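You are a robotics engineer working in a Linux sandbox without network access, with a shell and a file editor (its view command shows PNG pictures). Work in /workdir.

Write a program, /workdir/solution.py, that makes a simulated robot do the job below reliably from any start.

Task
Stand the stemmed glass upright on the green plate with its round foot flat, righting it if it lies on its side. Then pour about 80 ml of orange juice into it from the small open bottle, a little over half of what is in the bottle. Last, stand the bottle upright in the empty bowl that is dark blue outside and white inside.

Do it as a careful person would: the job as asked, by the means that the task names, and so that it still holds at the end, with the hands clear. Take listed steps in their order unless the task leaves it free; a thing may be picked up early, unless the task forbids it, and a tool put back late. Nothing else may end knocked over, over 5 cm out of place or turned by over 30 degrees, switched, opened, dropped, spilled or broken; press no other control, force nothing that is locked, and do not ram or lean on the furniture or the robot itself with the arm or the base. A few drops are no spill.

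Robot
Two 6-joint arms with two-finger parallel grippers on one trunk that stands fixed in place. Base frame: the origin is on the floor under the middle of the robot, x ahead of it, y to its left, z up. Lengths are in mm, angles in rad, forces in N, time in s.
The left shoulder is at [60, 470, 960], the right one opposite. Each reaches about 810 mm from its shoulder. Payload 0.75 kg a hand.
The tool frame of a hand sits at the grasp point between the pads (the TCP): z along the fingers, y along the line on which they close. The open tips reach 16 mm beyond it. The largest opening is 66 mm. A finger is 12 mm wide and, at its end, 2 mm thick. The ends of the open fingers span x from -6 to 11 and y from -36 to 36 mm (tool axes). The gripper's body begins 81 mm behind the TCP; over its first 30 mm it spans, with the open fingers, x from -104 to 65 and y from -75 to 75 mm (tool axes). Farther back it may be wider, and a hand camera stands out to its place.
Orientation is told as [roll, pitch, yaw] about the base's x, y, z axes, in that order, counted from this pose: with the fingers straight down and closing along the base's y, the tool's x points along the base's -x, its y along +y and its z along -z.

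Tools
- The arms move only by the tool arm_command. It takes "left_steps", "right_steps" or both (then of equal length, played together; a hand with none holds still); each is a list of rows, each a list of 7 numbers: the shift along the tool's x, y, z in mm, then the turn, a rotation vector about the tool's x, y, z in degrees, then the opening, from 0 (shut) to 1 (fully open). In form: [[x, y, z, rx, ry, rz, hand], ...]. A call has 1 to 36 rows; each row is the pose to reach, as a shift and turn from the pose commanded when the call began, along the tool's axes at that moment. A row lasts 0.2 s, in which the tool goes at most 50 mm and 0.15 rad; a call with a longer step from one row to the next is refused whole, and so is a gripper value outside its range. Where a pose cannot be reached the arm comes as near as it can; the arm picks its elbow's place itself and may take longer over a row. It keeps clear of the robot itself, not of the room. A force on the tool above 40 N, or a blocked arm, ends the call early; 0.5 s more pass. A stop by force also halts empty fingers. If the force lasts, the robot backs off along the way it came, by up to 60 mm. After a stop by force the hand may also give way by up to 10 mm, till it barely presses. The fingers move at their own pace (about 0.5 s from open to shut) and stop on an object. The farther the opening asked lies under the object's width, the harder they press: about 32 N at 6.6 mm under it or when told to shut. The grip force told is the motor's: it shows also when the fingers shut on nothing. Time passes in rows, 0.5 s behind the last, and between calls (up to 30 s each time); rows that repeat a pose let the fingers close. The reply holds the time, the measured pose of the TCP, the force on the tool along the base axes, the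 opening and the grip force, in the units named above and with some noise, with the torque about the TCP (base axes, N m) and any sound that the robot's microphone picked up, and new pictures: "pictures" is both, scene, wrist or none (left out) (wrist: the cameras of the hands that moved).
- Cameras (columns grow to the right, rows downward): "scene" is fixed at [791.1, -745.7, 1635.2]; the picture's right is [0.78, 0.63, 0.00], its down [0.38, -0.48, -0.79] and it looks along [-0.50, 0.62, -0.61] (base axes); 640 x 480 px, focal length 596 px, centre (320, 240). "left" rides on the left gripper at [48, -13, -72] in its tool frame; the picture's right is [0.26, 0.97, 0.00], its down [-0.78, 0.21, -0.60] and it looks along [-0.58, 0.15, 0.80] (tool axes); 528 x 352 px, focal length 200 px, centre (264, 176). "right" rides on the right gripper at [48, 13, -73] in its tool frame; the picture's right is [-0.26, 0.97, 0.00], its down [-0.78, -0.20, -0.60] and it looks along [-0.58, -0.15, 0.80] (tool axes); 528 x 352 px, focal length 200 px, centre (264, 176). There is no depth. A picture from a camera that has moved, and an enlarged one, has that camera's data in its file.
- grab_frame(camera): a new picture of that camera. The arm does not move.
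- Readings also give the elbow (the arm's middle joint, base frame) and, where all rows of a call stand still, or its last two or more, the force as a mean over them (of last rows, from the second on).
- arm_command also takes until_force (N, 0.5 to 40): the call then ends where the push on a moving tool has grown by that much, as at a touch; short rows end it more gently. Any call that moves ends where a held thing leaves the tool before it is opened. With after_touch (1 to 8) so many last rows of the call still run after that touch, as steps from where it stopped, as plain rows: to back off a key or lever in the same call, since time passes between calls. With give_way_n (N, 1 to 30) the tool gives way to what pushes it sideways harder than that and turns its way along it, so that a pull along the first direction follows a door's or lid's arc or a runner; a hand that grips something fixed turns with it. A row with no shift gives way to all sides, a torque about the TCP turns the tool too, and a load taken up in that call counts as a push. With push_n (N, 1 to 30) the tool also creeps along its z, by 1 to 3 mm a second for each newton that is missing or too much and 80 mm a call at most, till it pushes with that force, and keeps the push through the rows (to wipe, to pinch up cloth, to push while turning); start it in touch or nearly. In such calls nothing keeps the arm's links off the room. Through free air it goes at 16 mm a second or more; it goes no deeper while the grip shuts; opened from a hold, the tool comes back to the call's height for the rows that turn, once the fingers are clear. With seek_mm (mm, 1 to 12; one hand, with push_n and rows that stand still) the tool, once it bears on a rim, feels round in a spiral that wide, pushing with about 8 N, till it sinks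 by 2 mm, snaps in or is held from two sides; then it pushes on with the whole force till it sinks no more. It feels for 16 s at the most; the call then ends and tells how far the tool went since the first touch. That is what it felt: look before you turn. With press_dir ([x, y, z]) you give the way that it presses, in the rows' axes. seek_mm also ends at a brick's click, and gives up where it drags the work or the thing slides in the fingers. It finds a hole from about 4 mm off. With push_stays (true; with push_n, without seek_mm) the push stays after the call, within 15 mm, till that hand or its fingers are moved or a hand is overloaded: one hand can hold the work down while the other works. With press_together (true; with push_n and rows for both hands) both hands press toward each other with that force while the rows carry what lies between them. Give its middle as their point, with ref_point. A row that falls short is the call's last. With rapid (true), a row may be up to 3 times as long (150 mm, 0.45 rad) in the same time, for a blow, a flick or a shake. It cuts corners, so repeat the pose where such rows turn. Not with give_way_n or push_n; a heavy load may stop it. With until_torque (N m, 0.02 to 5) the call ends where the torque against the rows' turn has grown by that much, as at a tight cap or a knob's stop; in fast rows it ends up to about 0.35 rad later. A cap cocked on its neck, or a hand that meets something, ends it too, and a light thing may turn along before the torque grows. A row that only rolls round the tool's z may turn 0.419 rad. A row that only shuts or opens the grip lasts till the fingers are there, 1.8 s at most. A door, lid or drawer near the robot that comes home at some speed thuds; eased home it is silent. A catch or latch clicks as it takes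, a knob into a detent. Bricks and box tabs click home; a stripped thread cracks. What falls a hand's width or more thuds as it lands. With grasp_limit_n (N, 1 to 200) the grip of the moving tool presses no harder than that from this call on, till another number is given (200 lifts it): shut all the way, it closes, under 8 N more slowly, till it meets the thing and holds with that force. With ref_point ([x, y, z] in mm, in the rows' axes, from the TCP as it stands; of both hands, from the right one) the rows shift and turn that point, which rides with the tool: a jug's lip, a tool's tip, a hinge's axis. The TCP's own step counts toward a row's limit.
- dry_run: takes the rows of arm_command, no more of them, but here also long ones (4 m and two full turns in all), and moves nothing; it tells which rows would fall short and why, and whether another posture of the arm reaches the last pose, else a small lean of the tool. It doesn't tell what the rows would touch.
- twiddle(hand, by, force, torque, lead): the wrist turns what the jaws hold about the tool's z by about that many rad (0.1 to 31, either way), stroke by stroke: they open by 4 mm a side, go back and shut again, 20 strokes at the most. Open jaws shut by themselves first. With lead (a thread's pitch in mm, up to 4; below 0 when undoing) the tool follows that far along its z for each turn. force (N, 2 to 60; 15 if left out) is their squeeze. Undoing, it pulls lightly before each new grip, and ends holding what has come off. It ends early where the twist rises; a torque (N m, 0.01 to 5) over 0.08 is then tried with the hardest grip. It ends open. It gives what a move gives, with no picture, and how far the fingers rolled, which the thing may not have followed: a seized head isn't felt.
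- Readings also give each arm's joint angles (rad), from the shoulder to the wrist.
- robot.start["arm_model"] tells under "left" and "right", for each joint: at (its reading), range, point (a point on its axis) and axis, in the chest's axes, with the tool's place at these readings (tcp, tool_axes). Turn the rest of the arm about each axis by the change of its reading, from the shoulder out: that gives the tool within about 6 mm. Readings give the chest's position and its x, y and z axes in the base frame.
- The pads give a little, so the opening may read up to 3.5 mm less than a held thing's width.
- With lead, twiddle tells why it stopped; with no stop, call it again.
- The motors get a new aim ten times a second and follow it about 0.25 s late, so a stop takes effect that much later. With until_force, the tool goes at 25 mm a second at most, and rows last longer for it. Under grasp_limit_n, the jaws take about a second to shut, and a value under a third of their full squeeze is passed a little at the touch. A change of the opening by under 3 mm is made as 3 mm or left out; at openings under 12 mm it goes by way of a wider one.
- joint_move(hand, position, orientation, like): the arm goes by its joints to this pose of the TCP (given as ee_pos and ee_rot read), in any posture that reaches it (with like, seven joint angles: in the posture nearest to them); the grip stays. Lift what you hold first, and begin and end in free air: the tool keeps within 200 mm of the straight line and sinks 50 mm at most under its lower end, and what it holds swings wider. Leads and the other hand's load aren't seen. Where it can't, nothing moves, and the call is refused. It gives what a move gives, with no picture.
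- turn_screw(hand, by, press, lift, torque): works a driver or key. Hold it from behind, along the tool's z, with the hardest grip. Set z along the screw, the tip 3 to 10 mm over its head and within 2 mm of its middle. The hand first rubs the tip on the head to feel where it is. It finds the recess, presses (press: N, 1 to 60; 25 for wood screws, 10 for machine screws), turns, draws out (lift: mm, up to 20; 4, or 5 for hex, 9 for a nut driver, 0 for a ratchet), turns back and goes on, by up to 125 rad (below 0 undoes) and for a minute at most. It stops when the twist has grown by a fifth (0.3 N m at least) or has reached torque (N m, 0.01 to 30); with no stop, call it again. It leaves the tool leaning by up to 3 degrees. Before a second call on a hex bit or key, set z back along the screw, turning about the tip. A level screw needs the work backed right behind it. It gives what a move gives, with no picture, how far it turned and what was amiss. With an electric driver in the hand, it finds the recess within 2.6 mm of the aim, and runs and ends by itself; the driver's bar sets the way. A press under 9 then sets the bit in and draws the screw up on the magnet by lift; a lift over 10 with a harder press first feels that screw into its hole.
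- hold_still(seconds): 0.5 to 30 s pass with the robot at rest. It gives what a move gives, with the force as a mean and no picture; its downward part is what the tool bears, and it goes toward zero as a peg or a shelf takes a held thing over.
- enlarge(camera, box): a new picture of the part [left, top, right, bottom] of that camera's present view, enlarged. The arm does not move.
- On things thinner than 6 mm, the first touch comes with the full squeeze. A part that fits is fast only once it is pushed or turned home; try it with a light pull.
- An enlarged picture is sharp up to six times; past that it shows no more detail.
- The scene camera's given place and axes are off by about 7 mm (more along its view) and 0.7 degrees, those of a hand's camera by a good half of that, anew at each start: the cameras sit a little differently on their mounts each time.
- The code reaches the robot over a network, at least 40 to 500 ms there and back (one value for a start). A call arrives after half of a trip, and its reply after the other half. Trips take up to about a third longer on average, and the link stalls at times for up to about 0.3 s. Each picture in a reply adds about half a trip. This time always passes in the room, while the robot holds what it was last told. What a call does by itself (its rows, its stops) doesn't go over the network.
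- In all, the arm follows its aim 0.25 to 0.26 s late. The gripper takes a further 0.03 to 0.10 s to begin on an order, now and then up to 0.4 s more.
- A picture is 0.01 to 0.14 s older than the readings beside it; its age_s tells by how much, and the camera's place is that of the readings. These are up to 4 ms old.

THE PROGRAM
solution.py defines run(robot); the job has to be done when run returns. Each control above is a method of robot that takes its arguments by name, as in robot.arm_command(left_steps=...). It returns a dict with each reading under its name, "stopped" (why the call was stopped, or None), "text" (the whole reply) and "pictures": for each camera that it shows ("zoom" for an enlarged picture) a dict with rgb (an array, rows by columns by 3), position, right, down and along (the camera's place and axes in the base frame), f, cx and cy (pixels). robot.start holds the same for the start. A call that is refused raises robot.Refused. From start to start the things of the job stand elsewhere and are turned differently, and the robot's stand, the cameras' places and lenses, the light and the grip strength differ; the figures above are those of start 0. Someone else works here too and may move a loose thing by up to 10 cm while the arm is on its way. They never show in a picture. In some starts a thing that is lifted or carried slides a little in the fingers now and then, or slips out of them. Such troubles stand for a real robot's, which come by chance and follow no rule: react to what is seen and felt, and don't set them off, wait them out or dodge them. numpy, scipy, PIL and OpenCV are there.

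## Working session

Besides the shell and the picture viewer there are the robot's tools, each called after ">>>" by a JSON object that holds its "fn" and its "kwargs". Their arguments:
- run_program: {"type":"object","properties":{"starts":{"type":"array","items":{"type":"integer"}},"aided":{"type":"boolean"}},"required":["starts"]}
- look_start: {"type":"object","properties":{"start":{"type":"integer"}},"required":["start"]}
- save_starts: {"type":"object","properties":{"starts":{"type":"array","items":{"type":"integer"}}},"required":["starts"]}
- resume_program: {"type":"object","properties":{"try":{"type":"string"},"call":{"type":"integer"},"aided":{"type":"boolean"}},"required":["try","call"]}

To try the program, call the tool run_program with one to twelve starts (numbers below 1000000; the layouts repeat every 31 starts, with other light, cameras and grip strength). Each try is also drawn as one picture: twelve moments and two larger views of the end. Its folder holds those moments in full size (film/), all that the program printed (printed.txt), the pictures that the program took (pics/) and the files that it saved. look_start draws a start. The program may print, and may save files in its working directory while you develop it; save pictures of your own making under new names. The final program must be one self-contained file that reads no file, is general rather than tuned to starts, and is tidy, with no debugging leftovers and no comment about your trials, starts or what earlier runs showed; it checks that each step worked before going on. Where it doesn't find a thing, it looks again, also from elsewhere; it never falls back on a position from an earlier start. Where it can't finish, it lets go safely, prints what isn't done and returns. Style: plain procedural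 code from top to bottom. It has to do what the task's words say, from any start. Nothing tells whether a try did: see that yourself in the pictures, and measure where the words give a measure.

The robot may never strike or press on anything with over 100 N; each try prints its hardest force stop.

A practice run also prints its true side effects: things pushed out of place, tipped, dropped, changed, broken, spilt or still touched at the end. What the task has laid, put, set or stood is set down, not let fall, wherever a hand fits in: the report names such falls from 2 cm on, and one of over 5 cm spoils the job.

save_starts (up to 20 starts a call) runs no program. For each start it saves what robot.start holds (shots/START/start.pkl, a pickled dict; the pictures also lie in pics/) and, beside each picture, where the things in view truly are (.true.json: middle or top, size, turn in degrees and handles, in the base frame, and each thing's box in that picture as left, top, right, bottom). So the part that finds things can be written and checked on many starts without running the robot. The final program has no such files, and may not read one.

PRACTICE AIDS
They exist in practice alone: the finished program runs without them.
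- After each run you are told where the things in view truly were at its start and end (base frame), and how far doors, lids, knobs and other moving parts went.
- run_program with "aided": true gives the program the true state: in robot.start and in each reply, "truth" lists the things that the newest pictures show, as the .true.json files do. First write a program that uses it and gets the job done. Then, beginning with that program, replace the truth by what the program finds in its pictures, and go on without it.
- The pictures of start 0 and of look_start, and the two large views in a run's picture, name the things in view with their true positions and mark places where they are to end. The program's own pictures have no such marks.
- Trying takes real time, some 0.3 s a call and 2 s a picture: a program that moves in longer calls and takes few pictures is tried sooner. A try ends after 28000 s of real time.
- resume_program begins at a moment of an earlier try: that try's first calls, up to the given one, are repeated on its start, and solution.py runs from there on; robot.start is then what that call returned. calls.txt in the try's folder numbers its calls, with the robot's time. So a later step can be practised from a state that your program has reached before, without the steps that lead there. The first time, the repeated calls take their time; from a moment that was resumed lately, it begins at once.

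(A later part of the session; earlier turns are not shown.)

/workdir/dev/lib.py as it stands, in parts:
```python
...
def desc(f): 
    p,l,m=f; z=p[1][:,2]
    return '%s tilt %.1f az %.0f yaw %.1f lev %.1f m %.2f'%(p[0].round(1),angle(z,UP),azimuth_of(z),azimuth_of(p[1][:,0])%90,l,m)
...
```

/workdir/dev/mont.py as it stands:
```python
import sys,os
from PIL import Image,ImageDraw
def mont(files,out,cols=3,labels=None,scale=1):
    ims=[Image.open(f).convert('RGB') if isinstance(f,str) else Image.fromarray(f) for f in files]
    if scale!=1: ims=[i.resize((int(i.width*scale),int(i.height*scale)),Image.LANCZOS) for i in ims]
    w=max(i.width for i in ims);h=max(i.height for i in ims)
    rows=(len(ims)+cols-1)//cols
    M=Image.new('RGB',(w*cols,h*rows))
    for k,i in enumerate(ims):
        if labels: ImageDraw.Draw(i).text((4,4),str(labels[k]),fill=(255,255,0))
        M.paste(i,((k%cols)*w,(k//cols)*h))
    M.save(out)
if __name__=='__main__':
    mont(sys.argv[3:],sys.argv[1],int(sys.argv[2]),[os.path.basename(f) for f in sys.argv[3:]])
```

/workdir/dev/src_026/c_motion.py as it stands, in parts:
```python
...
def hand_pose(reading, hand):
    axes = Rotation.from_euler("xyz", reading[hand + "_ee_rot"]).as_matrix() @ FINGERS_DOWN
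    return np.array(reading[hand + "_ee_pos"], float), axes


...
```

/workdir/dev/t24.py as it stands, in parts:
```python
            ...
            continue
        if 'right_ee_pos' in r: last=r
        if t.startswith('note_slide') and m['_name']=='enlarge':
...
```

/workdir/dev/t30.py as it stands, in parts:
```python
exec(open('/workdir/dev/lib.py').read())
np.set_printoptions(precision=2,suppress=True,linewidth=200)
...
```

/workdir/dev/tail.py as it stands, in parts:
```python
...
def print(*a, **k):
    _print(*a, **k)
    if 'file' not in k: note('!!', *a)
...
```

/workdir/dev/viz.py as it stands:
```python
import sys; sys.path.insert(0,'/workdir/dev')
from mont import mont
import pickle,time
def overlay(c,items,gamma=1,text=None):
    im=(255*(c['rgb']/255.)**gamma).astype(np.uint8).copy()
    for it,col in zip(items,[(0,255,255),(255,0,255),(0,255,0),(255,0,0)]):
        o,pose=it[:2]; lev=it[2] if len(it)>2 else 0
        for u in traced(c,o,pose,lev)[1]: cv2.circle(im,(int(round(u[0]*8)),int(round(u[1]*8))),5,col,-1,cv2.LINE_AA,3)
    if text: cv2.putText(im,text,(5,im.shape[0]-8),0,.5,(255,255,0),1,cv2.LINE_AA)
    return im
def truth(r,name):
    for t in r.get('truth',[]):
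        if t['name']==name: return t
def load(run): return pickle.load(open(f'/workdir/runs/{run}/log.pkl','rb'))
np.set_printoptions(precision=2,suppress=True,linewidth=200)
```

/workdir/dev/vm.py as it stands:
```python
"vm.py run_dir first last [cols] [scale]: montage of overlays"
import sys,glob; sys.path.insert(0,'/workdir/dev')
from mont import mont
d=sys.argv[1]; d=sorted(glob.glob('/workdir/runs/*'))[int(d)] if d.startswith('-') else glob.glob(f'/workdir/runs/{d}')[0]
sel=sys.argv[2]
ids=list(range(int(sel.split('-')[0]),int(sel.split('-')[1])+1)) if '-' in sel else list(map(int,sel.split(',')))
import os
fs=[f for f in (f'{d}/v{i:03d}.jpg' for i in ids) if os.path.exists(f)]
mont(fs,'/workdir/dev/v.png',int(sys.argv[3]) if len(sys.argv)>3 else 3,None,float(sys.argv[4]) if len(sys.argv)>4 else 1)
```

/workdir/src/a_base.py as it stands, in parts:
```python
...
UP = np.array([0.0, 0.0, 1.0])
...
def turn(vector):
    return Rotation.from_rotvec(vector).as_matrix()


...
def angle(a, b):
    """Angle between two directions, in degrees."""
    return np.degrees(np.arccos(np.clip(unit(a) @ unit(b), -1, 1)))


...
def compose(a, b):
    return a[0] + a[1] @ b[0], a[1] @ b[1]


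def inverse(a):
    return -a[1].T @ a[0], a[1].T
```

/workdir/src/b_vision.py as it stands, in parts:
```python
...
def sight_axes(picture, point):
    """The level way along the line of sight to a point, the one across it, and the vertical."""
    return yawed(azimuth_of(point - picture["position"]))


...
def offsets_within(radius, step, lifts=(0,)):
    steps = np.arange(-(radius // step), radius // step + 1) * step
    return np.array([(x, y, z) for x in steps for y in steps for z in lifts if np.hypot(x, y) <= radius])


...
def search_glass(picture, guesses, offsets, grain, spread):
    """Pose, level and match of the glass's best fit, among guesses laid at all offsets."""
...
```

```bash
cd /workdir; cat dev/tail.py; cat dev/lg.py; cat dev/lib.py; cat dev/ed.py; ls runs | tail -30
```

```text
# ======================================================= DEV TAIL
import pickle, time, traceback, sys
np.set_printoptions(precision=1, suppress=True, linewidth=220)
_D = SimpleNamespace(log=[], out=None, n=0, truth={}, depth=0, t=0.0, rig=None, calls=0)
def note(*a):
    _print(*a, file=_D.out); _D.out.flush()
def _caller(skip=('follow','take_reply','look','call','wrapped','glide','travel','<lambda>','<listcomp>','search_glass','search_bottle','see_thing','look_at','find_dish','find','survey','see_dish','bottle_standing')):
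    f = sys._getframe(1); names=[]
    while f and f.f_code.co_name != 'run':
        if f.f_code.co_name not in skip and not f.f_code.co_name.startswith('_'): names.append(f.f_code.co_name)
        f = f.f_back
    return '<'.join(names[:2])
class _Proxy:
    def __init__(s, robot):
        s._r = robot; s.start = robot.start; s.Refused = robot.Refused; s.calls=0
        _D.log.append(('start', {}, robot.start)); s._truth(robot.start)
    def _truth(s, r):
        for t in r.get('truth') or []: _D.truth[t['name']] = t
    def __getattr__(s, name):
        def call(**kw):
            try: r = getattr(s._r, name)(**kw)
            except s._r.Refused as e:
                note('REFUSED', name, e); raise
            s.calls += 1; _D.calls = s.calls
            _D.log.append((_caller(), dict(kw, _name=name), r)); s._truth(r)
            _D.t = r.get('time', _D.t)
            if name == 'hold_still' and kw['seconds'] == 3 and _D.truth: _tipped()
            return r
        return call
_take_reply = take_reply
def take_reply(rig, hand, reply, aim):
    _D.rig = rig
    p, R = hand_pose(reply, hand)
    note('#%d %.1f %s %s at' % (rig.robot.calls, reply['time'], _caller(), hand[0]), p, 'err', p - aim[0], np.degrees(turn_of(R @ aim[1].T)), 'F', np.array(reply[hand + '_contact_force']).round(),
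         'w', reply[hand + '_grip_width'], reply[hand + '_gripper_force'], 'q4,5 %.2f %.2f' % tuple(reply[hand + '_joint angles'][4:6]), reply['stopped'] or '',
         ' | '.join(l for l in reply['text'].split('\n') if not l.startswith(('left_', 'right_', 'time', 'chest')) and 'joints allow' not in l))
    _take_reply(rig, hand, reply, aim)
def _draw(c, items, text):
    im = c['rgb'].copy()
    for (o, pose, lev), col in zip(items, [(0, 255, 255), (255, 0, 255)]):
        for u in traced(c, o, pose, lev)[1]: cv2.circle(im, (int(round(u[0] * 8)), int(round(u[1] * 8))), 7, col, -1, cv2.LINE_AA, 3)
    _D.n += 1
    cv2.putText(im, '%d %s' % (_D.n, text), (5, im.shape[0] - 8), 0, .5, (255, 255, 0), 1, cv2.LINE_AA)
    cv2.imwrite('v%03d.jpg' % _D.n, im[..., ::-1], [1, 88])
def _off(outline, pose):
    name, h = {'gl': ('coupe glass', 77), 'bo': ('juice bottle', 64), 'pl': ('side plate', 10)}[outline.__name__[:2]]
    if outline.__name__.startswith('bowl'): name, h = 'cereal bowl', 34
    t = _D.truth.get(name)
    return '' if t is None else 'off %s' % (pose[0] + pose[1][:, 2] * h - t['centre']).round()
def _say(tag, picture, outline, pose, level, match, t0, args):
    z = pose[1][:, 2]
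    _draw(picture, [(outline, pose, level)], '%s %s %.2f' % (_caller(), outline.__name__[:-8], match))
    note('   v%d %s %s %s' % (_D.n, _caller(), tag, outline.__name__[:-8]), pose[0], 'tilt %.1f az %.0f yaw %.1f level %.1f m %.2f (%.1fs)' % (angle(z, UP), azimuth_of(z), azimuth_of(pose[1][:, 0]) % 90, level, match, time.process_time() - t0), _off(outline, pose))
    _D.log.append(('fit', dict(truth=dict(_D.truth), call=_D.calls, v=_D.n, tag=tag, who=_caller(), outline=outline.__name__, picture=picture, args=args), dict(pose=pose, level=level, match=match)))
def _wrap(fn, outline):
    def wrapped(picture, *a, **k):
        t0 = time.process_time(); r = fn(picture, *a, **k)
        _say('search', picture, outline, *r, t0, a)
        return r
    return wrapped
search_glass, search_bottle = _wrap(search_glass, glass_outline), _wrap(search_bottle, bottle_outline)
GLASS.search, BOTTLE.search, HALF_HIDDEN.search = search_glass, search_bottle, search_bottle
_find_dish = find_dish
def find_dish(picture, dish, *a, **k):
    t0 = time.process_time(); r = _find_dish(picture, dish, *a, **k)
    def outline(*_): return ring(*dish.rim, 120)
    outline.__name__ = dish.name + '_outline'
    if r is None:
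        _draw(picture, [], 'no dish'); note('   v%d %s no %s' % (_D.n, _caller(), dish.name))
        _D.log.append(('fit', dict(v=_D.n, tag='dish', who=_caller(), outline=outline.__name__, picture=picture, args=a), None))
    else: _say('dish', picture, outline, r, 0, 0, t0, a)
    return r
def _tipped():
    rig = _D.rig
    _draw(look(rig, 'scene', rig.place['plate'] + UP * 150, 130), [], 'tipped')
    b, g = _D.truth.get('juice bottle'), _D.truth.get('coupe glass')
    note('   TIPPED v%d read %.1f true %s' % (_D.n, roll(rig), b.get('tilt')), 'mouth-glass', (np.array(b['centre']) + 64 * held_pose(rig)[1][:, 2] - g['centre'] - UP * 77) @ yawed(azimuth_of(rig.aim['right'][1][:, 2])))
_measure_juice = measure_juice
def _held(rig):
    return 'tcp in thing %s dip %.1f' % (-rig.held[0] @ rig.held[1], angle(rig.held[1][:, 2], UP) - 90)
def measure_juice(rig, *a):
    r = _measure_juice(rig, *a)
    note('   POURED %.1f level %.1f full %.1f' % (poured(rig), rig.level, rig.full), _held(rig))
    return r
_note_slide = note_slide
def note_slide(rig):
    b = _held(rig); r = _note_slide(rig); p = compose(inverse(hand_pose(rig.reading, 'right')), _D.log[-1][2]['pose'])
    note('   SLIDE', r, b, '-> seen', -p[0] @ p[1], 'dip %.1f' % (angle(p[1][:, 2], UP) - 90))
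    return r
def _t(name):
    t = _D.truth.get(name) or {}
    return '%s tilt %s' % (t.get('centre'), t.get('tilt'))
def _peek(rig, tag, name):
    _draw(look(rig, 'scene', np.array(_D.truth[name]['centre']), 130), [], tag)
    note('   %s v%d' % (tag, _D.n), name, _t(name), 'plate', _t('side plate'), 'bowl', _t('cereal bowl'))
_set_grip = set_grip
def set_grip(rig, hand, opening):
    name = 'coupe glass' if rig.step == 0 else 'juice bottle'
    if _D.truth: _peek(rig, 'OPEN', name)
    _set_grip(rig, hand, opening)
    if _D.truth: _peek(rig, 'SHUT', name)
_touch_down = touch_down
def touch_down(rig, hand, height):
    name = 'coupe glass' if rig.thing is GLASS else 'juice bottle'
    if _D.truth: _peek(rig, 'ABOVE', name)
    _touch_down(rig, hand, height)
    if _D.truth: _peek(rig, 'DOWN', name)
    note('   touch %.1f' % (hand_pose(rig.reading, hand)[0][2] - height), 'aim', rig.aim[hand][0] - hand_pose(rig.reading, hand)[0])
def _final_level(rig):
    t = _D.truth['juice bottle']; c = np.array(t['centre']); pic = look(rig, 'scene', c, 80); c = np.array(_D.truth['juice bottle']['centre'])
    g = [((c - UP * 64, yawed(t['yaw'])), l) for l in (22, 28, 34, 40)]
    p, l, m = search_bottle(pic, g, offsets_within(40, 3, range(-30, 31, 6)), 3, (20, 20, 20, 3, FIXED if t.get('tilt', 0) < 2 else 3, 3, 5))
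    note('   FINAL level %.1f -> %.1f ml (own %.1f) m %.2f' % (l, (rig.full - l) * ML_PER_MM, poured(rig), m), _t('juice bottle'), _t('cereal bowl'))
_stand_in = stand_in
def stand_in(rig, dish, lean=0.0):
    note('   HELD', rig.thing.name, _held(rig), 'lean %.1f' % np.degrees(lean))
    _stand_in(rig, dish, lean)
TRIES = 4
_print = print
def print(*a, **k):
    _print(*a, **k)
    if 'file' not in k: note('!!', *a)
_run = run
def run(robot):
    _D.out = open('dbg.txt', 'w')
    try:
        _run(_Proxy(robot))
        if _D.truth and _D.rig.level < _D.rig.full - 9: _final_level(_D.rig)
    except Exception:
        note(traceback.format_exc()); print(traceback.format_exc().strip().split('\n')[-1])
    pickle.dump(_D.log, open('log.pkl', 'wb'))
    _D.out.close()
"lg.py run [from_call] [to_call] [-m]: compact log (fits, notes; -m adds moves)"
import sys,re,glob
d=glob.glob(f'/workdir/runs/{sys.argv[1]}')[0]; a=[x for x in sys.argv[2:] if not x.startswith('-')]
lo=int(a[0]) if a else 0; hi=int(a[1]) if len(a)>1 else 10**9; mv='-m' in sys.argv; n=0
for l in open(d+'/dbg.txt'):
    l=l.rstrip(); m=re.match(r'#(\d+)',l)
    if m: n=int(m.group(1))
    if not lo<=n<=hi: continue
    if m and not mv: continue
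    if ' dish ' in l and '-d' not in sys.argv: continue
    if 'touch_down' in l and '-t' not in sys.argv: continue
    l=re.sub(r'stops so far.*','',l); l=re.sub(r'\(\d+\.\ds\) ','',l); l=re.sub(r'(\d)\.(?=[\s\]])',r'\1',l); l=re.sub(r'\[\s+','[',l); l=re.sub(r'\s+',' ',l); l=l.replace('search ','').replace('np.float64','')
    l=re.sub(r'<\w+','',l); l=re.sub(r'(\.\d\d)\d+',r'\1',l)
    if m: l=re.sub(r'\] \[[^\]]*\] F','] F',l); l=re.sub(r'^(#\d+) [\d.]+',r'\1',l); l=re.sub(r'w ([\d.]+) [\d.]+',r'w\1',l)
    print(l[:170])
import sys,glob,pickle,time
sys.path.insert(0,'/workdir/dev')
exec(''.join(open(f).read() for f in sorted(glob.glob('/workdir/src/*.py'))))
exec(open('/workdir/dev/viz.py').read())
def fits(run): return [(m,r) for t,m,r in load(run) if t=='fit']
def show(items,cols=3,scale=1,out='/workdir/dev/v.png'): mont(items,out,cols,None,scale)
def desc(f): 
    p,l,m=f; z=p[1][:,2]
    return '%s tilt %.1f az %.0f yaw %.1f lev %.1f m %.2f'%(p[0].round(1),angle(z,UP),azimuth_of(z),azimuth_of(p[1][:,0])%90,l,m)
def magnified(pic,box,k,gamma=.7):
    x0,y0,x1,y1=box
    rgb=cv2.resize((255*(pic['rgb'][y0:y1,x0:x1]/255)**gamma).astype(np.uint8),None,fx=k,fy=k,interpolation=cv2.INTER_CUBIC)
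    return dict(pic,rgb=rgb,f=pic['f']*k,cx=(pic['cx']-x0)*k,cy=(pic['cy']-y0)*k)
def around(pic,outline,pose,level,size=640,pad=12):
    u=traced(pic,outline,pose,level)[1]; H,W=pic['rgb'].shape[:2]
    lo=np.maximum(u.min(0)-pad,0).astype(int); hi=np.minimum(u.max(0)+pad,[W,H]).astype(int)
    return magnified(pic,(*lo,*hi),size/(hi-lo).max())
def over(pic,outline,pose,level=0,size=640,text=None):
    c=around(pic,outline,pose,level,size); im=c['rgb'].copy()
    for u in traced(c,outline,pose,level)[1]: cv2.circle(im,(int(round(u[0]*8)),int(round(u[1]*8))),9,(0,255,255),-1,cv2.LINE_AA,3)
    if text: cv2.putText(im,text,(5,im.shape[0]-8),0,.5,(255,255,0),1,cv2.LINE_AA)
    return im
def sub(f,a,b):
    f={'a':'src/a_base.py','b':'src/b_vision.py','c':'src/c_motion.py','d':'src/d_task.py','t':'dev/tail.py'}[f]
    s=open('/workdir/'+f).read(); assert s.count(a)==1,(f,a,s.count(a)); open('/workdir/'+f,'w').write(s.replace(a,b))
def between(f,a,b,new):
    f={'a':'src/a_base.py','b':'src/b_vision.py','c':'src/c_motion.py','d':'src/d_task.py','t':'dev/tail.py'}[f]
    s=open('/workdir/'+f).read(); assert s.count(a)==1,(f,a,s.count(a)); i=s.index(a); j=s.index(b,i+1) if b else len(s); open('/workdir/'+f,'w').write(s[:i]+new+s[j:])
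022_start2
022_start25
022_start4
023_start13
023_start2
023_start25
023_start3
024_start13
025_start13
026_start0
026_start10
026_start12
026_start14
026_start16
026_start17
026_start18
026_start5
026_start6
026_start7
026_start8
026_start9
027_start0
028_start0
030_start0
031_start0
032_start5
033_start10
033_start16
033_start19
033_start7
```

```bash
cd /workdir; cp -r src dev/src_033; python dev/lg.py 033_start7; echo; python dev/lg.py 033_start10 | head -60
```

```text
 v3 seek_glass glass [449.7 -409.1 951.3] tilt 85.0 az 92 yaw 88.8 level 0.0 m 0.34 off [-20 -0 10]
 v4 pick_glass glass [470.8 -412.1 943.6] tilt 84.9 az 91 yaw 56.2 level 72.0 m 0.43 off [3 -3 2]
 v5 take glass [471.5 -410.6 941.1] tilt 84.1 az 92 yaw 53.1 level 72.0 m 0.42 off [2 -2 1]
 v6 take glass [470.3 -408 943.1] tilt 85.4 az 92 yaw 59.2 level 72.0 m 0.34 off [1 1 1]
 OPEN v7 coupe glass [467.0, -332.0, 948.0] tilt 84 plate [458.0, -121.0, 910.0] tilt 0 bowl [515.0, 110.0, 934.0] tilt 0
 SHUT v8 coupe glass [468.0, -332.0, 947.0] tilt 84 plate [458.0, -121.0, 910.0] tilt 0 bowl [515.0, 110.0, 934.0] tilt 0
 v9 stand_glass glass [473 -122.5 963.1] tilt 5.5 az 30 yaw 42.0 level 72.0 m 0.28 off [8 2 -0]
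 HELD glass tcp in thing [0.3 -0 64.6] dip 12.8 lean 0.0
 v11 steer glass [469.9 -121.4 970.3] tilt 0.4 az -10 yaw 41.5 level 72.0 m 0.29 off [6 6 0]
 v13 steer glass [462.2 -115 934.1] tilt 0.4 az 148 yaw 42.5 level 72.0 m 0.23 off [5 7 2]
 v15 steer glass [463.1 -114.9 916.3] tilt 0.5 az -63 yaw 42.2 level 72.0 m 0.27 off [4 7 1]
 ABOVE v16 coupe glass [459.0, -122.0, 991.0] tilt 0 plate [458.0, -121.0, 910.0] tilt 0 bowl [515.0, 110.0, 934.0] tilt 0
 DOWN v17 coupe glass [460.0, -122.0, 983.0] tilt 0 plate [458.0, -121.0, 910.0] tilt 0 bowl [515.0, 110.0, 934.0] tilt 0
 touch 1.8 aim [-0.2 -0.3 -1.2]
 v19 glass_on_plate glass [468.2 -119.9 905.4] tilt 0.7 az -122 yaw 89.9 level 72.0 m 0.41 off [8 1 -1]
 v20 seek_bottle bottle [389.7 241.5 906.6] tilt 0.6 az 4 yaw 36.4 level 71.0 m 0.65 off [-29 -3 7]
 v21 pick_bottle bottle [419.9 256.1 895 ] tilt 5.1 az -114 yaw 38.1 level 70.9 m 0.75 off [-1 6 -5]
 v22 take bottle [419.5 249.2 895.6] tilt 2.2 az -126 yaw 34.5 level 70.9 m 0.75 off [-1 2 -4]
 v23 take bottle [418.6 247.8 895.3] tilt 2.9 az -114 yaw 34.4 level 70.9 m 0.71 off [-2 -0 -5]
 OPEN v24 juice bottle [419.0, 245.0, 964.0] tilt 0 plate [458.0, -121.0, 910.0] tilt 0 bowl [515.0, 110.0, 934.0] tilt 0
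 SHUT v25 juice bottle [420.0, 245.0, 964.0] tilt 0 plate [458.0, -121.0, 910.0] tilt 0 bowl [515.0, 110.0, 934.0] tilt 0
 v26 hand_over bottle [318.8 109.5 1057.7] tilt 5.9 az 32 yaw 55.4 level 74.1 m 0.98 off [-4 12 12]
 v27 take bottle [318.9 104.5 1054.9] tilt 8.0 az 32 yaw 55.2 level 71.0 m 0.90 off [-2 9 8]
 v28 take bottle [321 105.3 1050.7] tilt 3.6 az 8 yaw 54.2 level 71.0 m 0.95 off [-3 6 5]
 OPEN v29 juice bottle [328.0, 100.0, 1109.0] tilt 3 plate [458.0, -121.0, 910.0] tilt 0 bowl [515.0, 110.0, 934.0] tilt 0
 SHUT v30 juice bottle [328.0, 100.0, 1109.0] tilt 3 plate [458.0, -121.0, 910.0] tilt 0 bowl [515.0, 110.0, 934.0] tilt 0
 v31 note_slide bottle [316 102 1052] tilt 5.7 az 25 yaw 54.0 level 72.8 m 0.94 off [-4 4 8]
 SLIDE False tcp in thing [1 0 35.9] dip 6.5 -> seen [5.6 0.1 33.1] dip 4.2
 v33 glass_on_plate glass [462 -117.7 906.2] tilt 0.6 az 38 yaw 0.1 level 71.0 m 0.43 off [3 5 0]
 v34 note_slide bottle [351.2 -108.8 1112.2] tilt 4.2 az -149 yaw 50.3 level 68.7 m 0.93 off [-4 3 6]
 SLIDE True tcp in thing [1 0 35.9] dip 6.5 -> seen [4 0.6 30.3] dip 8.2
 v36 steer bottle [355 -105.9 1106.6] tilt 3.3 az -126 yaw 49.5 level 70.6 m 0.81 off [2 5 0]
 v38 steer bottle [343.4 -100.9 1067.9] tilt 6.1 az -137 yaw 46.2 level 70.7 m 0.76 off [2 8 1]
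 v39 measure_juice bottle [343.2 -101.1 1067.4] tilt 6.0 az -136 yaw 45.1 level 70.8 m 0.77 off [2 8 1]
 POURED 0.0 level 70.8 full 70.8 tcp in thing [4 0 30.3] dip 8.2
 TIPPED v41 read 74.0 true 72 mouth-glass [1.7 7.6 68.6]
 v42 note_slide bottle [340.1 -102.8 1060.1] tilt 5.9 az -140 yaw 52.2 level 67.4 m 0.89 off [-5 3 7]
 SLIDE False tcp in thing [4 0 30.3] dip 8.2 -> seen [4.5 0.3 30.2] dip 8.6
 v43 measure_juice bottle [346.1 -100.3 1054.5] tilt 4.5 az -140 yaw 44.4 level 70.5 m 0.75 off [2 6 1]
 POURED 0.6 level 70.5 full 70.8 tcp in thing [4 0 30.3] dip 8.2
 TIPPED v45 read 82.8 true 81 mouth-glass [0.3 5.1 55.1]
 v46 note_slide bottle [337.7 -104.3 1057.7] tilt 2.9 az -137 yaw 52.1 level 49.1 m 0.96 off [-5 4 5]
 SLIDE False tcp in thing [4 0 30.3] dip 8.2 -> seen [5.2 0 32 ] dip 5.9
 v47 measure_juice bottle [344.8 -101 1053.5] tilt 4.3 az -139 yaw 43.8 level 50.2 m 0.71 off [1 7 0]
 POURED 39.6 level 50.2 full 70.8 tcp in thing [4 0 30.3] dip 8.2
 TIPPED v49 read 87.8 true 87 mouth-glass [-0.6 6.2 45.6]
 v50 note_slide bottle [340.2 -101.5 1054.1] tilt 8.2 az -128 yaw 52.7 level 34.2 m 1.12 off [-4 4 2]
 SLIDE True tcp in thing [4 0 30.3] dip 8.2 -> seen [5.3 0.1 36.3] dip 10.9
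 v52 steer bottle [347.4 -100.7 1052.5] tilt 7.8 az -134 yaw 47.5 level 32.7 m 0.76 off [2 6 1]
 v54 steer bottle [353.5 -100.7 1064.9] tilt 9.2 az -133 yaw 44.1 level 32.7 m 0.73 off [2 9 1]
 v55 measure_juice bottle [353.6 -100.9 1065.9] tilt 9.1 az -134 yaw 43.2 level 32.7 m 0.74 off [3 9 1]
 POURED 73.3 level 32.7 full 70.8 tcp in thing [5.3 0 36.3] dip 10.9
 TIPPED v57 read 88.9 true 88 mouth-glass [-1.4 -0.7 39.6]
 v58 note_slide bottle [347.4 -103.3 1069 ] tilt 6.5 az -122 yaw 51.7 level 30.2 m 1.01 off [-3 6 3]
 SLIDE False tcp in thing [5.3 0 36.3] dip 10.9 -> seen [4.8 0.2 36.5] dip 7.6
 v59 measure_juice bottle [355.9 -99.6 1067.8] tilt 9.4 az -134 yaw 42.5 level 28.7 m 0.76 off [3 9 1]
 POURED 81.0 level 28.7 full 70.8 tcp in thing [5.3 0 36.3] dip 10.9
 v61 note_slide bottle [318.3 104.6 1048.2] tilt 5.3 az -76 yaw 55.5 level 28.7 m 1.03 off [-6 2 7]
 SLIDE False tcp in thing [5.3 0 36.3] dip 10.9 -> seen [6.3 -0.5 35.6] dip 12.5
 v62 take bottle [333 104.6 1039.8] tilt 5.1 az -112 yaw 51.0 level 28.7 m 0.53 off [5 2 1]
 v63 take bottle [332 103.6 1037.4] tilt 5.1 az -112 yaw 51.0 level 28.7 m 0.49 off [4 1 -1]
 OPEN v64 juice bottle [326.0, 97.0, 1102.0] tilt 3 plate [458.0, -121.0, 910.0] tilt 0 bowl [515.0, 110.0, 934.0] tilt 0
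 SHUT v65 juice bottle [327.0, 97.0, 1101.0] tilt 2 plate [458.0, -121.0, 910.0] tilt 0 bowl [515.0, 110.0, 934.0] tilt 0
 HELD bottle tcp in thing [0.1 0 80 ] dip 52.2 lean 0.0
 v67 steer bottle [489 114.7 1013.9] tilt 1.9 az -39 yaw 51.7 level 28.7 m 0.86 off [6 -4 5]
 v69 steer bottle [532.8 122.6 976.1] tilt 0.4 az 74 yaw 52.9 level 28.7 m 0.81 off [15 7 -4]
 v71 steer bottle [524.4 111 986.6] tilt 0.7 az 171 yaw 53.1 level 28.7 m 0.80 off [14 6 -2]
 v73 steer bottle [523.9 114.4 936.8] tilt 0.5 az -53 yaw 50.2 level 28.7 m 0.78 off [12 6 -4]
 ABOVE v74 juice bottle [513.0, 109.0, 986.0] tilt 3 plate [458.0, -121.0, 910.0] tilt 0 bowl [515.0, 110.0, 934.0] tilt 0
 DOWN v75 juice bottle [515.0, 109.0, 973.0] tilt 3 plate [458.0, -121.0, 910.0] tilt 0 bowl [515.0, 110.0, 934.0] tilt 0
 touch -3.4 aim [-0.5 0.1 -0.7]
 v77 stand_bottle bottle [523.3 109.8 908 ] tilt 0.3 az 90 yaw 52.5 level 26.2 m 0.44 off [10 3 -0]
!! Done: the glass stands on the plate with about 81 ml in it, the bottle in the bowl.
 v78 bottle [485.2 105.9 912.9] tilt 0.9 az -3 yaw 56.7 level 29.8 m 0.39 off [-27 -1 5]
 FINAL level 29.8 -> 78.9 ml (own 81.0) m 0.39 [513.0, 107.0, 972.0] tilt 0 [515.0, 110.0, 934.0] tilt 0

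 v3 seek_glass glass [522.4 -484.1 946.5] tilt 75.9 az 90 yaw 0.2 level 0.0 m 0.46 off [-12 -12 8]
 v4 pick_glass glass [527.4 -456.5 931.9] tilt 70.7 az 87 yaw 3.8 level 72.0 m 0.48 off [-2 13 0]
 v5 take glass [527.2 -464.7 929.7] tilt 69.1 az 86 yaw 3.0 level 72.0 m 0.39 off [-2 4 0]
 v6 take glass [529.5 -469.5 929 ] tilt 69.1 az 85 yaw 2.7 level 72.0 m 0.30 off [1 -1 -1]
 v7 take glass [530 -468.7 929.3] tilt 69.1 az 85 yaw 1.7 level 72.0 m 0.28 off [2 -0 -0]
 OPEN v8 coupe glass [534.0, -397.0, 957.0] tilt 76 plate [555.0, -237.0, 910.0] tilt 0 bowl [528.0, 86.0, 934.0] tilt 0
 SHUT v9 coupe glass [534.0, -397.0, 957.0] tilt 76 plate [555.0, -237.0, 910.0] tilt 0 bowl [528.0, 86.0, 934.0] tilt 0
 v10 stand_glass glass [611 -306.3 953.3] tilt 11.2 az 56 yaw 23.2 level 72.0 m 0.09 off [68 -70 -11]
!! While standing the glass on the plate: the glass is not where it was.
 v13 stand_glass glass [576.9 -243.3 990.8] tilt 17.8 az -75 yaw 23.7 level 72.0 m 0.12 off [39 -39 11]
!! While standing the glass on the plate: the glass is not where it was.
 v16 stand_glass glass [553.9 -303.2 959.1] tilt 15.7 az -7 yaw 25.1 level 72.0 m 0.10 off [22 -85 -20]
!! While standing the glass on the plate: the glass is not where it was.
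 v19 stand_glass glass [592.3 -209.2 1000.9] tilt 17.5 az -68 yaw 23.9 level 72.0 m 0.07 off [52 -4 22]
!! While standing the glass on the plate: the glass is not where it was.
REFUSED joint_move it found no way there; nothing moved
 ABOVE v20 coupe glass [535.0, -388.0, 975.0] tilt 109 plate [556.0, -236.0, 910.0] tilt 0 bowl [528.0, 86.0, 934.0] tilt 0
 DOWN v21 coupe glass [537.0, -390.0, 947.0] tilt 84 plate [552.0, -216.0, 910.0] tilt 0 bowl [528.0, 86.0, 934.0] tilt 0
 touch -7.8 aim [-4 -3.3 -13.2]
!! Not done: standing the glass on the plate, pouring the juice, standing the bottle in the bowl. About 0 ml are poured.
```

```bash
cd /workdir; cat > dev/t40.py <<'EOF'
import os; os.environ['OMP_NUM_THREADS']='1'
exec(open('/workdir/dev/lib.py').read())
from multiprocessing import Pool
cv2.setNumThreads(1)
def one(run):
    out=[]; log=load(run); last=None
    for t,m,r in log:
        if t!='fit':
            if 'right_ee_pos' in r: last=r
            continue
        if m['who'].split('<')[0]!='stand_glass' or m['tag']!='search': continue
        pic=m['picture']; guesses,offsets,grain,spread=m['args']
        pose=guesses[len(guesses)//2][0]; hand=hand_pose(last,'right'); held=compose(inverse(hand),pose)
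        middle=UP*77; t0=time.process_time()
        poses=[compose((hand[0],hand[1]@turn([0,np.radians(a),0])),held) for a in range(-12,49,12)]
        G=[]
        for p in poses:
            for lean in offsets_within(6,6):
                axes=turn(np.radians(lean)@sight_axes(pic,p[0]).T@p[1]); G.append((compose(p,(middle-axes@middle,axes)),0))
        f=search_glass(pic,G,offsets,grain,spread)
        ax=f[0][1][:,2]@hand[1]
        out.append('%s v%d old %s | new %s dip %.1f (%.1fs) true tilt %s'%(run,m['v'],desc((r['pose'],0,r['match'])),desc(f),angle(ax,UP)-90,time.process_time()-t0,m['truth'].get('coupe glass',{}).get('tilt')))
    return out
runs=[os.path.basename(d) for d in sorted(glob.glob('/workdir/runs/0[23]*')) if os.path.basename(d)>='026' and os.path.exists(d+'/log.pkl')]
with Pool(2) as p:
    for o in p.imap(one,runs):
        for l in o: print(l.replace('lev 0.0 ',''))
EOF
python dev/t40.py
```

```text
026_start0 v9 old [461.4 -98.8 960.1] tilt 6.4 az 23 yaw 43.2 m 0.22 | new [461.4 -98.8 960.1] tilt 6.4 az 23 yaw 43.2 m 0.22 dip 12.3 (1.7s) true tilt 7
026_start10 v9 old [ 527.3 -258.5  965.7] tilt 13.2 az 55 yaw 23.2 m 0.25 | new [ 527.4 -258.6  965.6] tilt 13.2 az 55 yaw 22.9 m 0.25 dip 6.7 (1.8s) true tilt 13
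026_start12 v9 old [ 522.2 -279.7  967.9] tilt 6.7 az 63 yaw 24.2 m 0.28 | new [ 521.3 -278.1  969.7] tilt 5.7 az 30 yaw 24.6 m 0.27 dip 12.2 (1.7s) true tilt 6
026_start14 v9 old [ 549.9 -191.3  965.6] tilt 19.4 az 34 yaw 30.7 m 0.25 | new [ 549.6 -191.   965.9] tilt 19.8 az 34 yaw 30.9 m 0.26 dip -1.4 (1.8s) true tilt 19
026_start16 v9 old [ 437.3 -185.9  981.3] tilt 3.8 az -58 yaw 37.5 m 0.31 | new [ 437.2 -185.9  981.4] tilt 3.8 az -57 yaw 37.3 m 0.31 dip 17.9 (1.6s) true tilt 3
026_start17 v9 old [ 468.7 -181.2  980. ] tilt 13.3 az -37 yaw 36.3 m 0.29 | new [ 474.5 -191.   966.8] tilt 6.0 az 58 yaw 35.0 m 0.20 dip 12.3 (1.8s) true tilt 6
026_start18 v9 old [ 466.6 -193.7  965.8] tilt 5.1 az 33 yaw 35.4 m 0.32 | new [ 466.6 -193.7  965.8] tilt 5.1 az 33 yaw 35.4 m 0.32 dip 12.7 (1.5s) true tilt 6
026_start5 v9 old [ 524.4 -282.2  969.8] tilt 6.9 az 46 yaw 23.9 m 0.21 | new [ 524.4 -282.2  969.8] tilt 6.9 az 46 yaw 23.9 m 0.21 dip 11.8 (1.7s) true tilt 7
026_start6 v9 old [ 482.8 -204.9  976.6] tilt 2.5 az 101 yaw 33.2 m 0.23 | new [ 482.8 -204.9  976.6] tilt 2.5 az 101 yaw 33.2 m 0.23 dip 16.9 (1.6s) true tilt 2
026_start7 v9 old [ 470.8 -122.9  965.6] tilt 8.4 az 32 yaw 41.5 m 0.28 | new [ 470.8 -122.9  965.6] tilt 8.4 az 32 yaw 41.3 m 0.28 dip 10.1 (1.7s) true tilt 8
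026_start8 v9 old [ 442.8 -130.8  974.6] tilt 2.1 az 69 yaw 40.9 m 0.30 | new [ 442.8 -130.8  974.6] tilt 2.1 az 69 yaw 40.9 m 0.30 dip 16.1 (1.6s) true tilt 2
026_start9 v9 old [ 456.1 -167.7  969.8] tilt 3.0 az 58 yaw 38.5 m 0.26 | new [ 456.1 -167.7  969.8] tilt 3.0 az 58 yaw 38.5 m 0.26 dip 15.1 (1.7s) true tilt 4
033_start10 v10 old [ 611.  -306.3  953.3] tilt 11.2 az 56 yaw 23.2 m 0.09 | new [ 516.  -266.2  976.3] tilt 32.8 az 37 yaw 23.6 m 0.17 dip -14.1 (1.6s) true tilt 33
033_start10 v13 old [ 576.9 -243.3  990.8] tilt 17.8 az -75 yaw 23.7 m 0.12 | new [ 492.  -264.8 1002.3] tilt 42.9 az 27 yaw 23.6 m 0.08 dip -26.1 (1.7s) true tilt 43
033_start10 v16 old [ 553.9 -303.2  959.1] tilt 15.7 az -7 yaw 25.1 m 0.10 | new [ 510.2 -267.5 1001. ] tilt 47.3 az 36 yaw 24.3 m 0.28 dip -29.6 (1.7s) true tilt 47
033_start10 v19 old [ 592.3 -209.2 1000.9] tilt 17.5 az -68 yaw 23.9 m 0.07 | new [ 495.9 -276.6 1006.3] tilt 51.4 az 34 yaw 17.1 m 0.24 dip -34.0 (1.8s) true tilt 52
033_start16 v9 old [ 437.  -187.7  982. ] tilt 4.9 az -30 yaw 37.5 m 0.28 | new [ 437.1 -187.8  981.9] tilt 5.0 az -30 yaw 37.5 m 0.28 dip 15.9 (1.7s) true tilt 4
033_start19 v9 old [ 474.8 -163.1  957.9] tilt 7.9 az 58 yaw 35.9 m 0.25 | new [ 474.8 -163.1  958. ] tilt 8.0 az 58 yaw 35.8 m 0.25 dip 10.5 (1.8s) true tilt 8
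033_start7 v9 old [ 473.  -122.5  963.1] tilt 5.5 az 30 yaw 42.0 m 0.28 | new [ 473.  -122.5  963.1] tilt 5.5 az 30 yaw 42.0 m 0.28 dip 12.8 (1.8s) true tilt 6
```

```bash
cd /workdir; for d in runs/026* runs/033*; do echo -n "$d  "; grep -m1 -E '^#.* lift' $d/dbg.txt | sed -E 's/.*F (\[[^]]*\]) w ([0-9.]+) ([0-9.]+).*/F \1 w \2 grip \3/' | tr '\n' ' '; grep -m1 'OPEN' $d/dbg.txt | sed -E 's/.*coupe glass (\[[^]]*\] tilt [0-9]+).*/\1/'; done; python dev/lg.py 033_start10 14 60 -m | cut -c1-150 | head -50
```

```text
runs/026_start0  F [ -8.  -2. -10.] w 6.2 grip 32.3 [467.0, -332.0, 948.0] tilt 84
runs/026_start10  F [-11.  -2. -12.] w 5.1 grip 33.0 [534.0, -397.0, 957.0] tilt 76
runs/026_start12  F [-20.  -6. -14.] w 5.1 grip 28.2 [534.0, -363.0, 952.0] tilt 81
runs/026_start14  F [-19.  -6. -13.] w 6.6 grip 31.7 [501.0, -350.0, 958.0] tilt 76
runs/026_start16  F [  1.   0. -10.] w 5.5 grip 32.8 [417.0, -382.0, 948.0] tilt 84
runs/026_start17  F [-1. -2. -9.] w 5.3 grip 32.9 [417.0, -382.0, 948.0] tilt 84
runs/026_start18  F [-14.  -4. -12.] w 5.4 grip 33.1 [471.0, -340.0, 957.0] tilt 77
runs/026_start5  F [ -6.  -1. -10.] w 5.1 grip 32.9 [481.0, -444.0, 948.0] tilt 84
runs/026_start6  F [-19.  -8. -12.] w 6.0 grip 22.8 [480.0, -309.0, 952.0] tilt 81
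runs/026_start7  F [ -8.  -4. -11.] w 5.9 grip 23.6 [467.0, -332.0, 948.0] tilt 84
runs/026_start8  F [-10.  -5. -12.] w 5.7 grip 32.9 [467.0, -332.0, 948.0] tilt 84
runs/026_start9  F [ -0.  -1. -11.] w 6.2 grip 33.2 [417.0, -382.0, 948.0] tilt 84
runs/033_start10  F [-14.  -2. -13.] w 6.5 grip 33.4 [534.0, -397.0, 957.0] tilt 76
runs/033_start16  F [  0.   0. -10.] w 5.5 grip 32.8 [417.0, -382.0, 948.0] tilt 84
runs/033_start19  F [-20.  -6. -14.] w 5.9 grip 29.1 [488.0, -338.0, 956.0] tilt 77
runs/033_start7  F [ -8.  -3. -12.] w 5.9 grip 23.1 [467.0, -332.0, 948.0] tilt 84
#16 take r at [523.5 -412.9 985.6] err [-2.4 0.1 -20.4] F [-5 1 -8] w65.9 q4,5 0.06 1.22
#17 take r at [531 -411.4 980.4] err [-0.4 -0.5 -1.3] F [4 -1 7] w65.9 q4,5 0.07 1.15
#18 settle r at [530.1 -411.6 976.4] err [0.4 -1.2 -1.4] F [4 -0 5] w65.9 q4,5 0.07 1.15
 v7 take glass [530 -468.7 929.3] tilt 69.1 az 85 yaw 1.7 level 72.0 m 0.28 off [2 -0 -0]
#21 settle r at [534.1 -409.1 953.5] err [-0.5 -2 -1.4] F [3 -1 6] w65.9 q4,5 0.07 1.08
 OPEN v8 coupe glass [534.0, -397.0, 957.0] tilt 76 plate [555.0, -237.0, 910.0] tilt 0 bowl [528.0, 86.0, 934.0] tilt 0
#23 set_grip r at [534.7 -408.6 952.5] err [0.1 -1.5 -2.4] F [3 -1 8] w5.3 q4,5 0.06 1.07
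 SHUT v9 coupe glass [534.0, -397.0, 957.0] tilt 76 plate [555.0, -237.0, 910.0] tilt 0 bowl [528.0, 86.0, 934.0] tilt 0
#25 lift r at [535.8 -407.8 1080.9] err [1.2 -0.7 -14 ] F [-14 -2 -13] w6.5 q4,5 0.06 1.54
#26 stand_glass r at [548.5 -253.1 1076.4] err [-1.6 -1.6 -9.6] F [-23 -10 -13] w6.5 q4,5 0.00 1.44
#27 stand_glass r at [553.6 -250.9 1031 ] err [3.5 0.6 -25 ] F [17 6 -5] w6.7 q4,5 -0.02 -0.24
 v10 stand_glass glass [611 -306.3 953.3] tilt 11.2 az 56 yaw 23.2 level 72.0 m 0.09 off [68 -70 -11]
!! While standing the glass on the plate: the glass is not where it was.
#31 withdraw l at [385.7 -18.4 1144 ] err [0.1 -0.8 -9 ] F [-15 21 -15] w65.9 q4,5 0.00 1.18
#32 glide_in_reach l at [368.7 6.6 1179.2] err [4.7 -8.1 -28.5] F [-2 2 -11] w65.9 q4,5 -0.00 1.33
#33 rest l at [232.3 296.3 1167.3] err [2.3 -3.7 -2.7] F [5 -7 9] w65.9 q4,5 -0.00 1.42
#34 glide_in_reach r at [554.9 -249.7 1117.8] err [4.8 1.8 -32.2] F [-0 -0 -12] w6.7 q4,5 0.01 0.06
#35 rest r at [233.3 -257.6 1164.2] err [3.3 2.4 -5.8] F [6 7 5] w6.5 q4,5 -0.04 -0.20
#37 watch l at [364.6 17.8 1180.9] err [0.9 1.9 -9.1] F [-12 20 -15] w65.9 q4,5 0.00 1.38
#40 stand_glass r at [543.8 -254.4 1043.4] err [-4.6 0.1 -12.6] F [-13 -5 -2] w6.5 q4,5 -0.02 -0.24
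 v13 stand_glass glass [576.9 -243.3 990.8] tilt 17.8 az -75 yaw 23.7 level 72.0 m 0.12 off [39 -39 11]
!! While standing the glass on the plate: the glass is not where it was.
#44 withdraw l at [364.4 15.8 1190.4] err [0.7 -0.1 -8 ] F [-14 20 -18] w65.9 q4,5 0.00 1.41
#45 rest l at [231.7 297.4 1166.6] err [1.7 -2.6 -3.4] F [3 -7 11] w65.9 q4,5 0.00 1.43
#46 glide_in_reach r at [551.9 -252.1 1118.9] err [3.5 2.4 -31.1] F [-0 1 -12] w6.5 q4,5 0.07 0.06
#47 rest r at [232.5 -257.4 1164.1] err [2.5 2.6 -5.9] F [6 7 5] w6.5 q4,5 0.00 -0.20
#49 watch l at [463.9 60.8 1134.7] err [-1.5 0 -10.3] F [-19 14 -12] w65.9 q4,5 0.46 1.27
#52 stand_glass r at [552.1 -249.3 1042.9] err [-4.6 -0.3 -13.1] F [-14 -6 -2] w6.5 q4,5 0.01 -0.23
 v16 stand_glass glass [553.9 -303.2 959.1] tilt 15.7 az -7 yaw 25.1 level 72.0 m 0.10 off [22 -85 -20]
!! While standing the glass on the plate: the glass is not where it was.
#56 withdraw l at [465.3 60.3 1144.1] err [-0.1 -0.5 -8.9] F [-19 15 -14] w65.9 q4,5 0.46 1.29
#57 rest l at [232.6 296.8 1167.8] err [2.6 -3.2 -2.2] F [4 -7 8] w65.9 q4,5 0.01 1.42
#58 glide_in_reach r at [561.8 -248 1117.7] err [5.1 1 -32.3] F [-1 -0 -12] w6.5 q4,5 0.05 0.07
#59 rest r at [232.5 -257.5 1164.5] err [2.5 2.5 -5.5] F [5 7 5] w6.5 q4,5 0.01 -0.20
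```

```bash
cd /workdir; python dev/vm.py 033_start10 10,13,16,19 4 0.6
```

```text
(no output)
```

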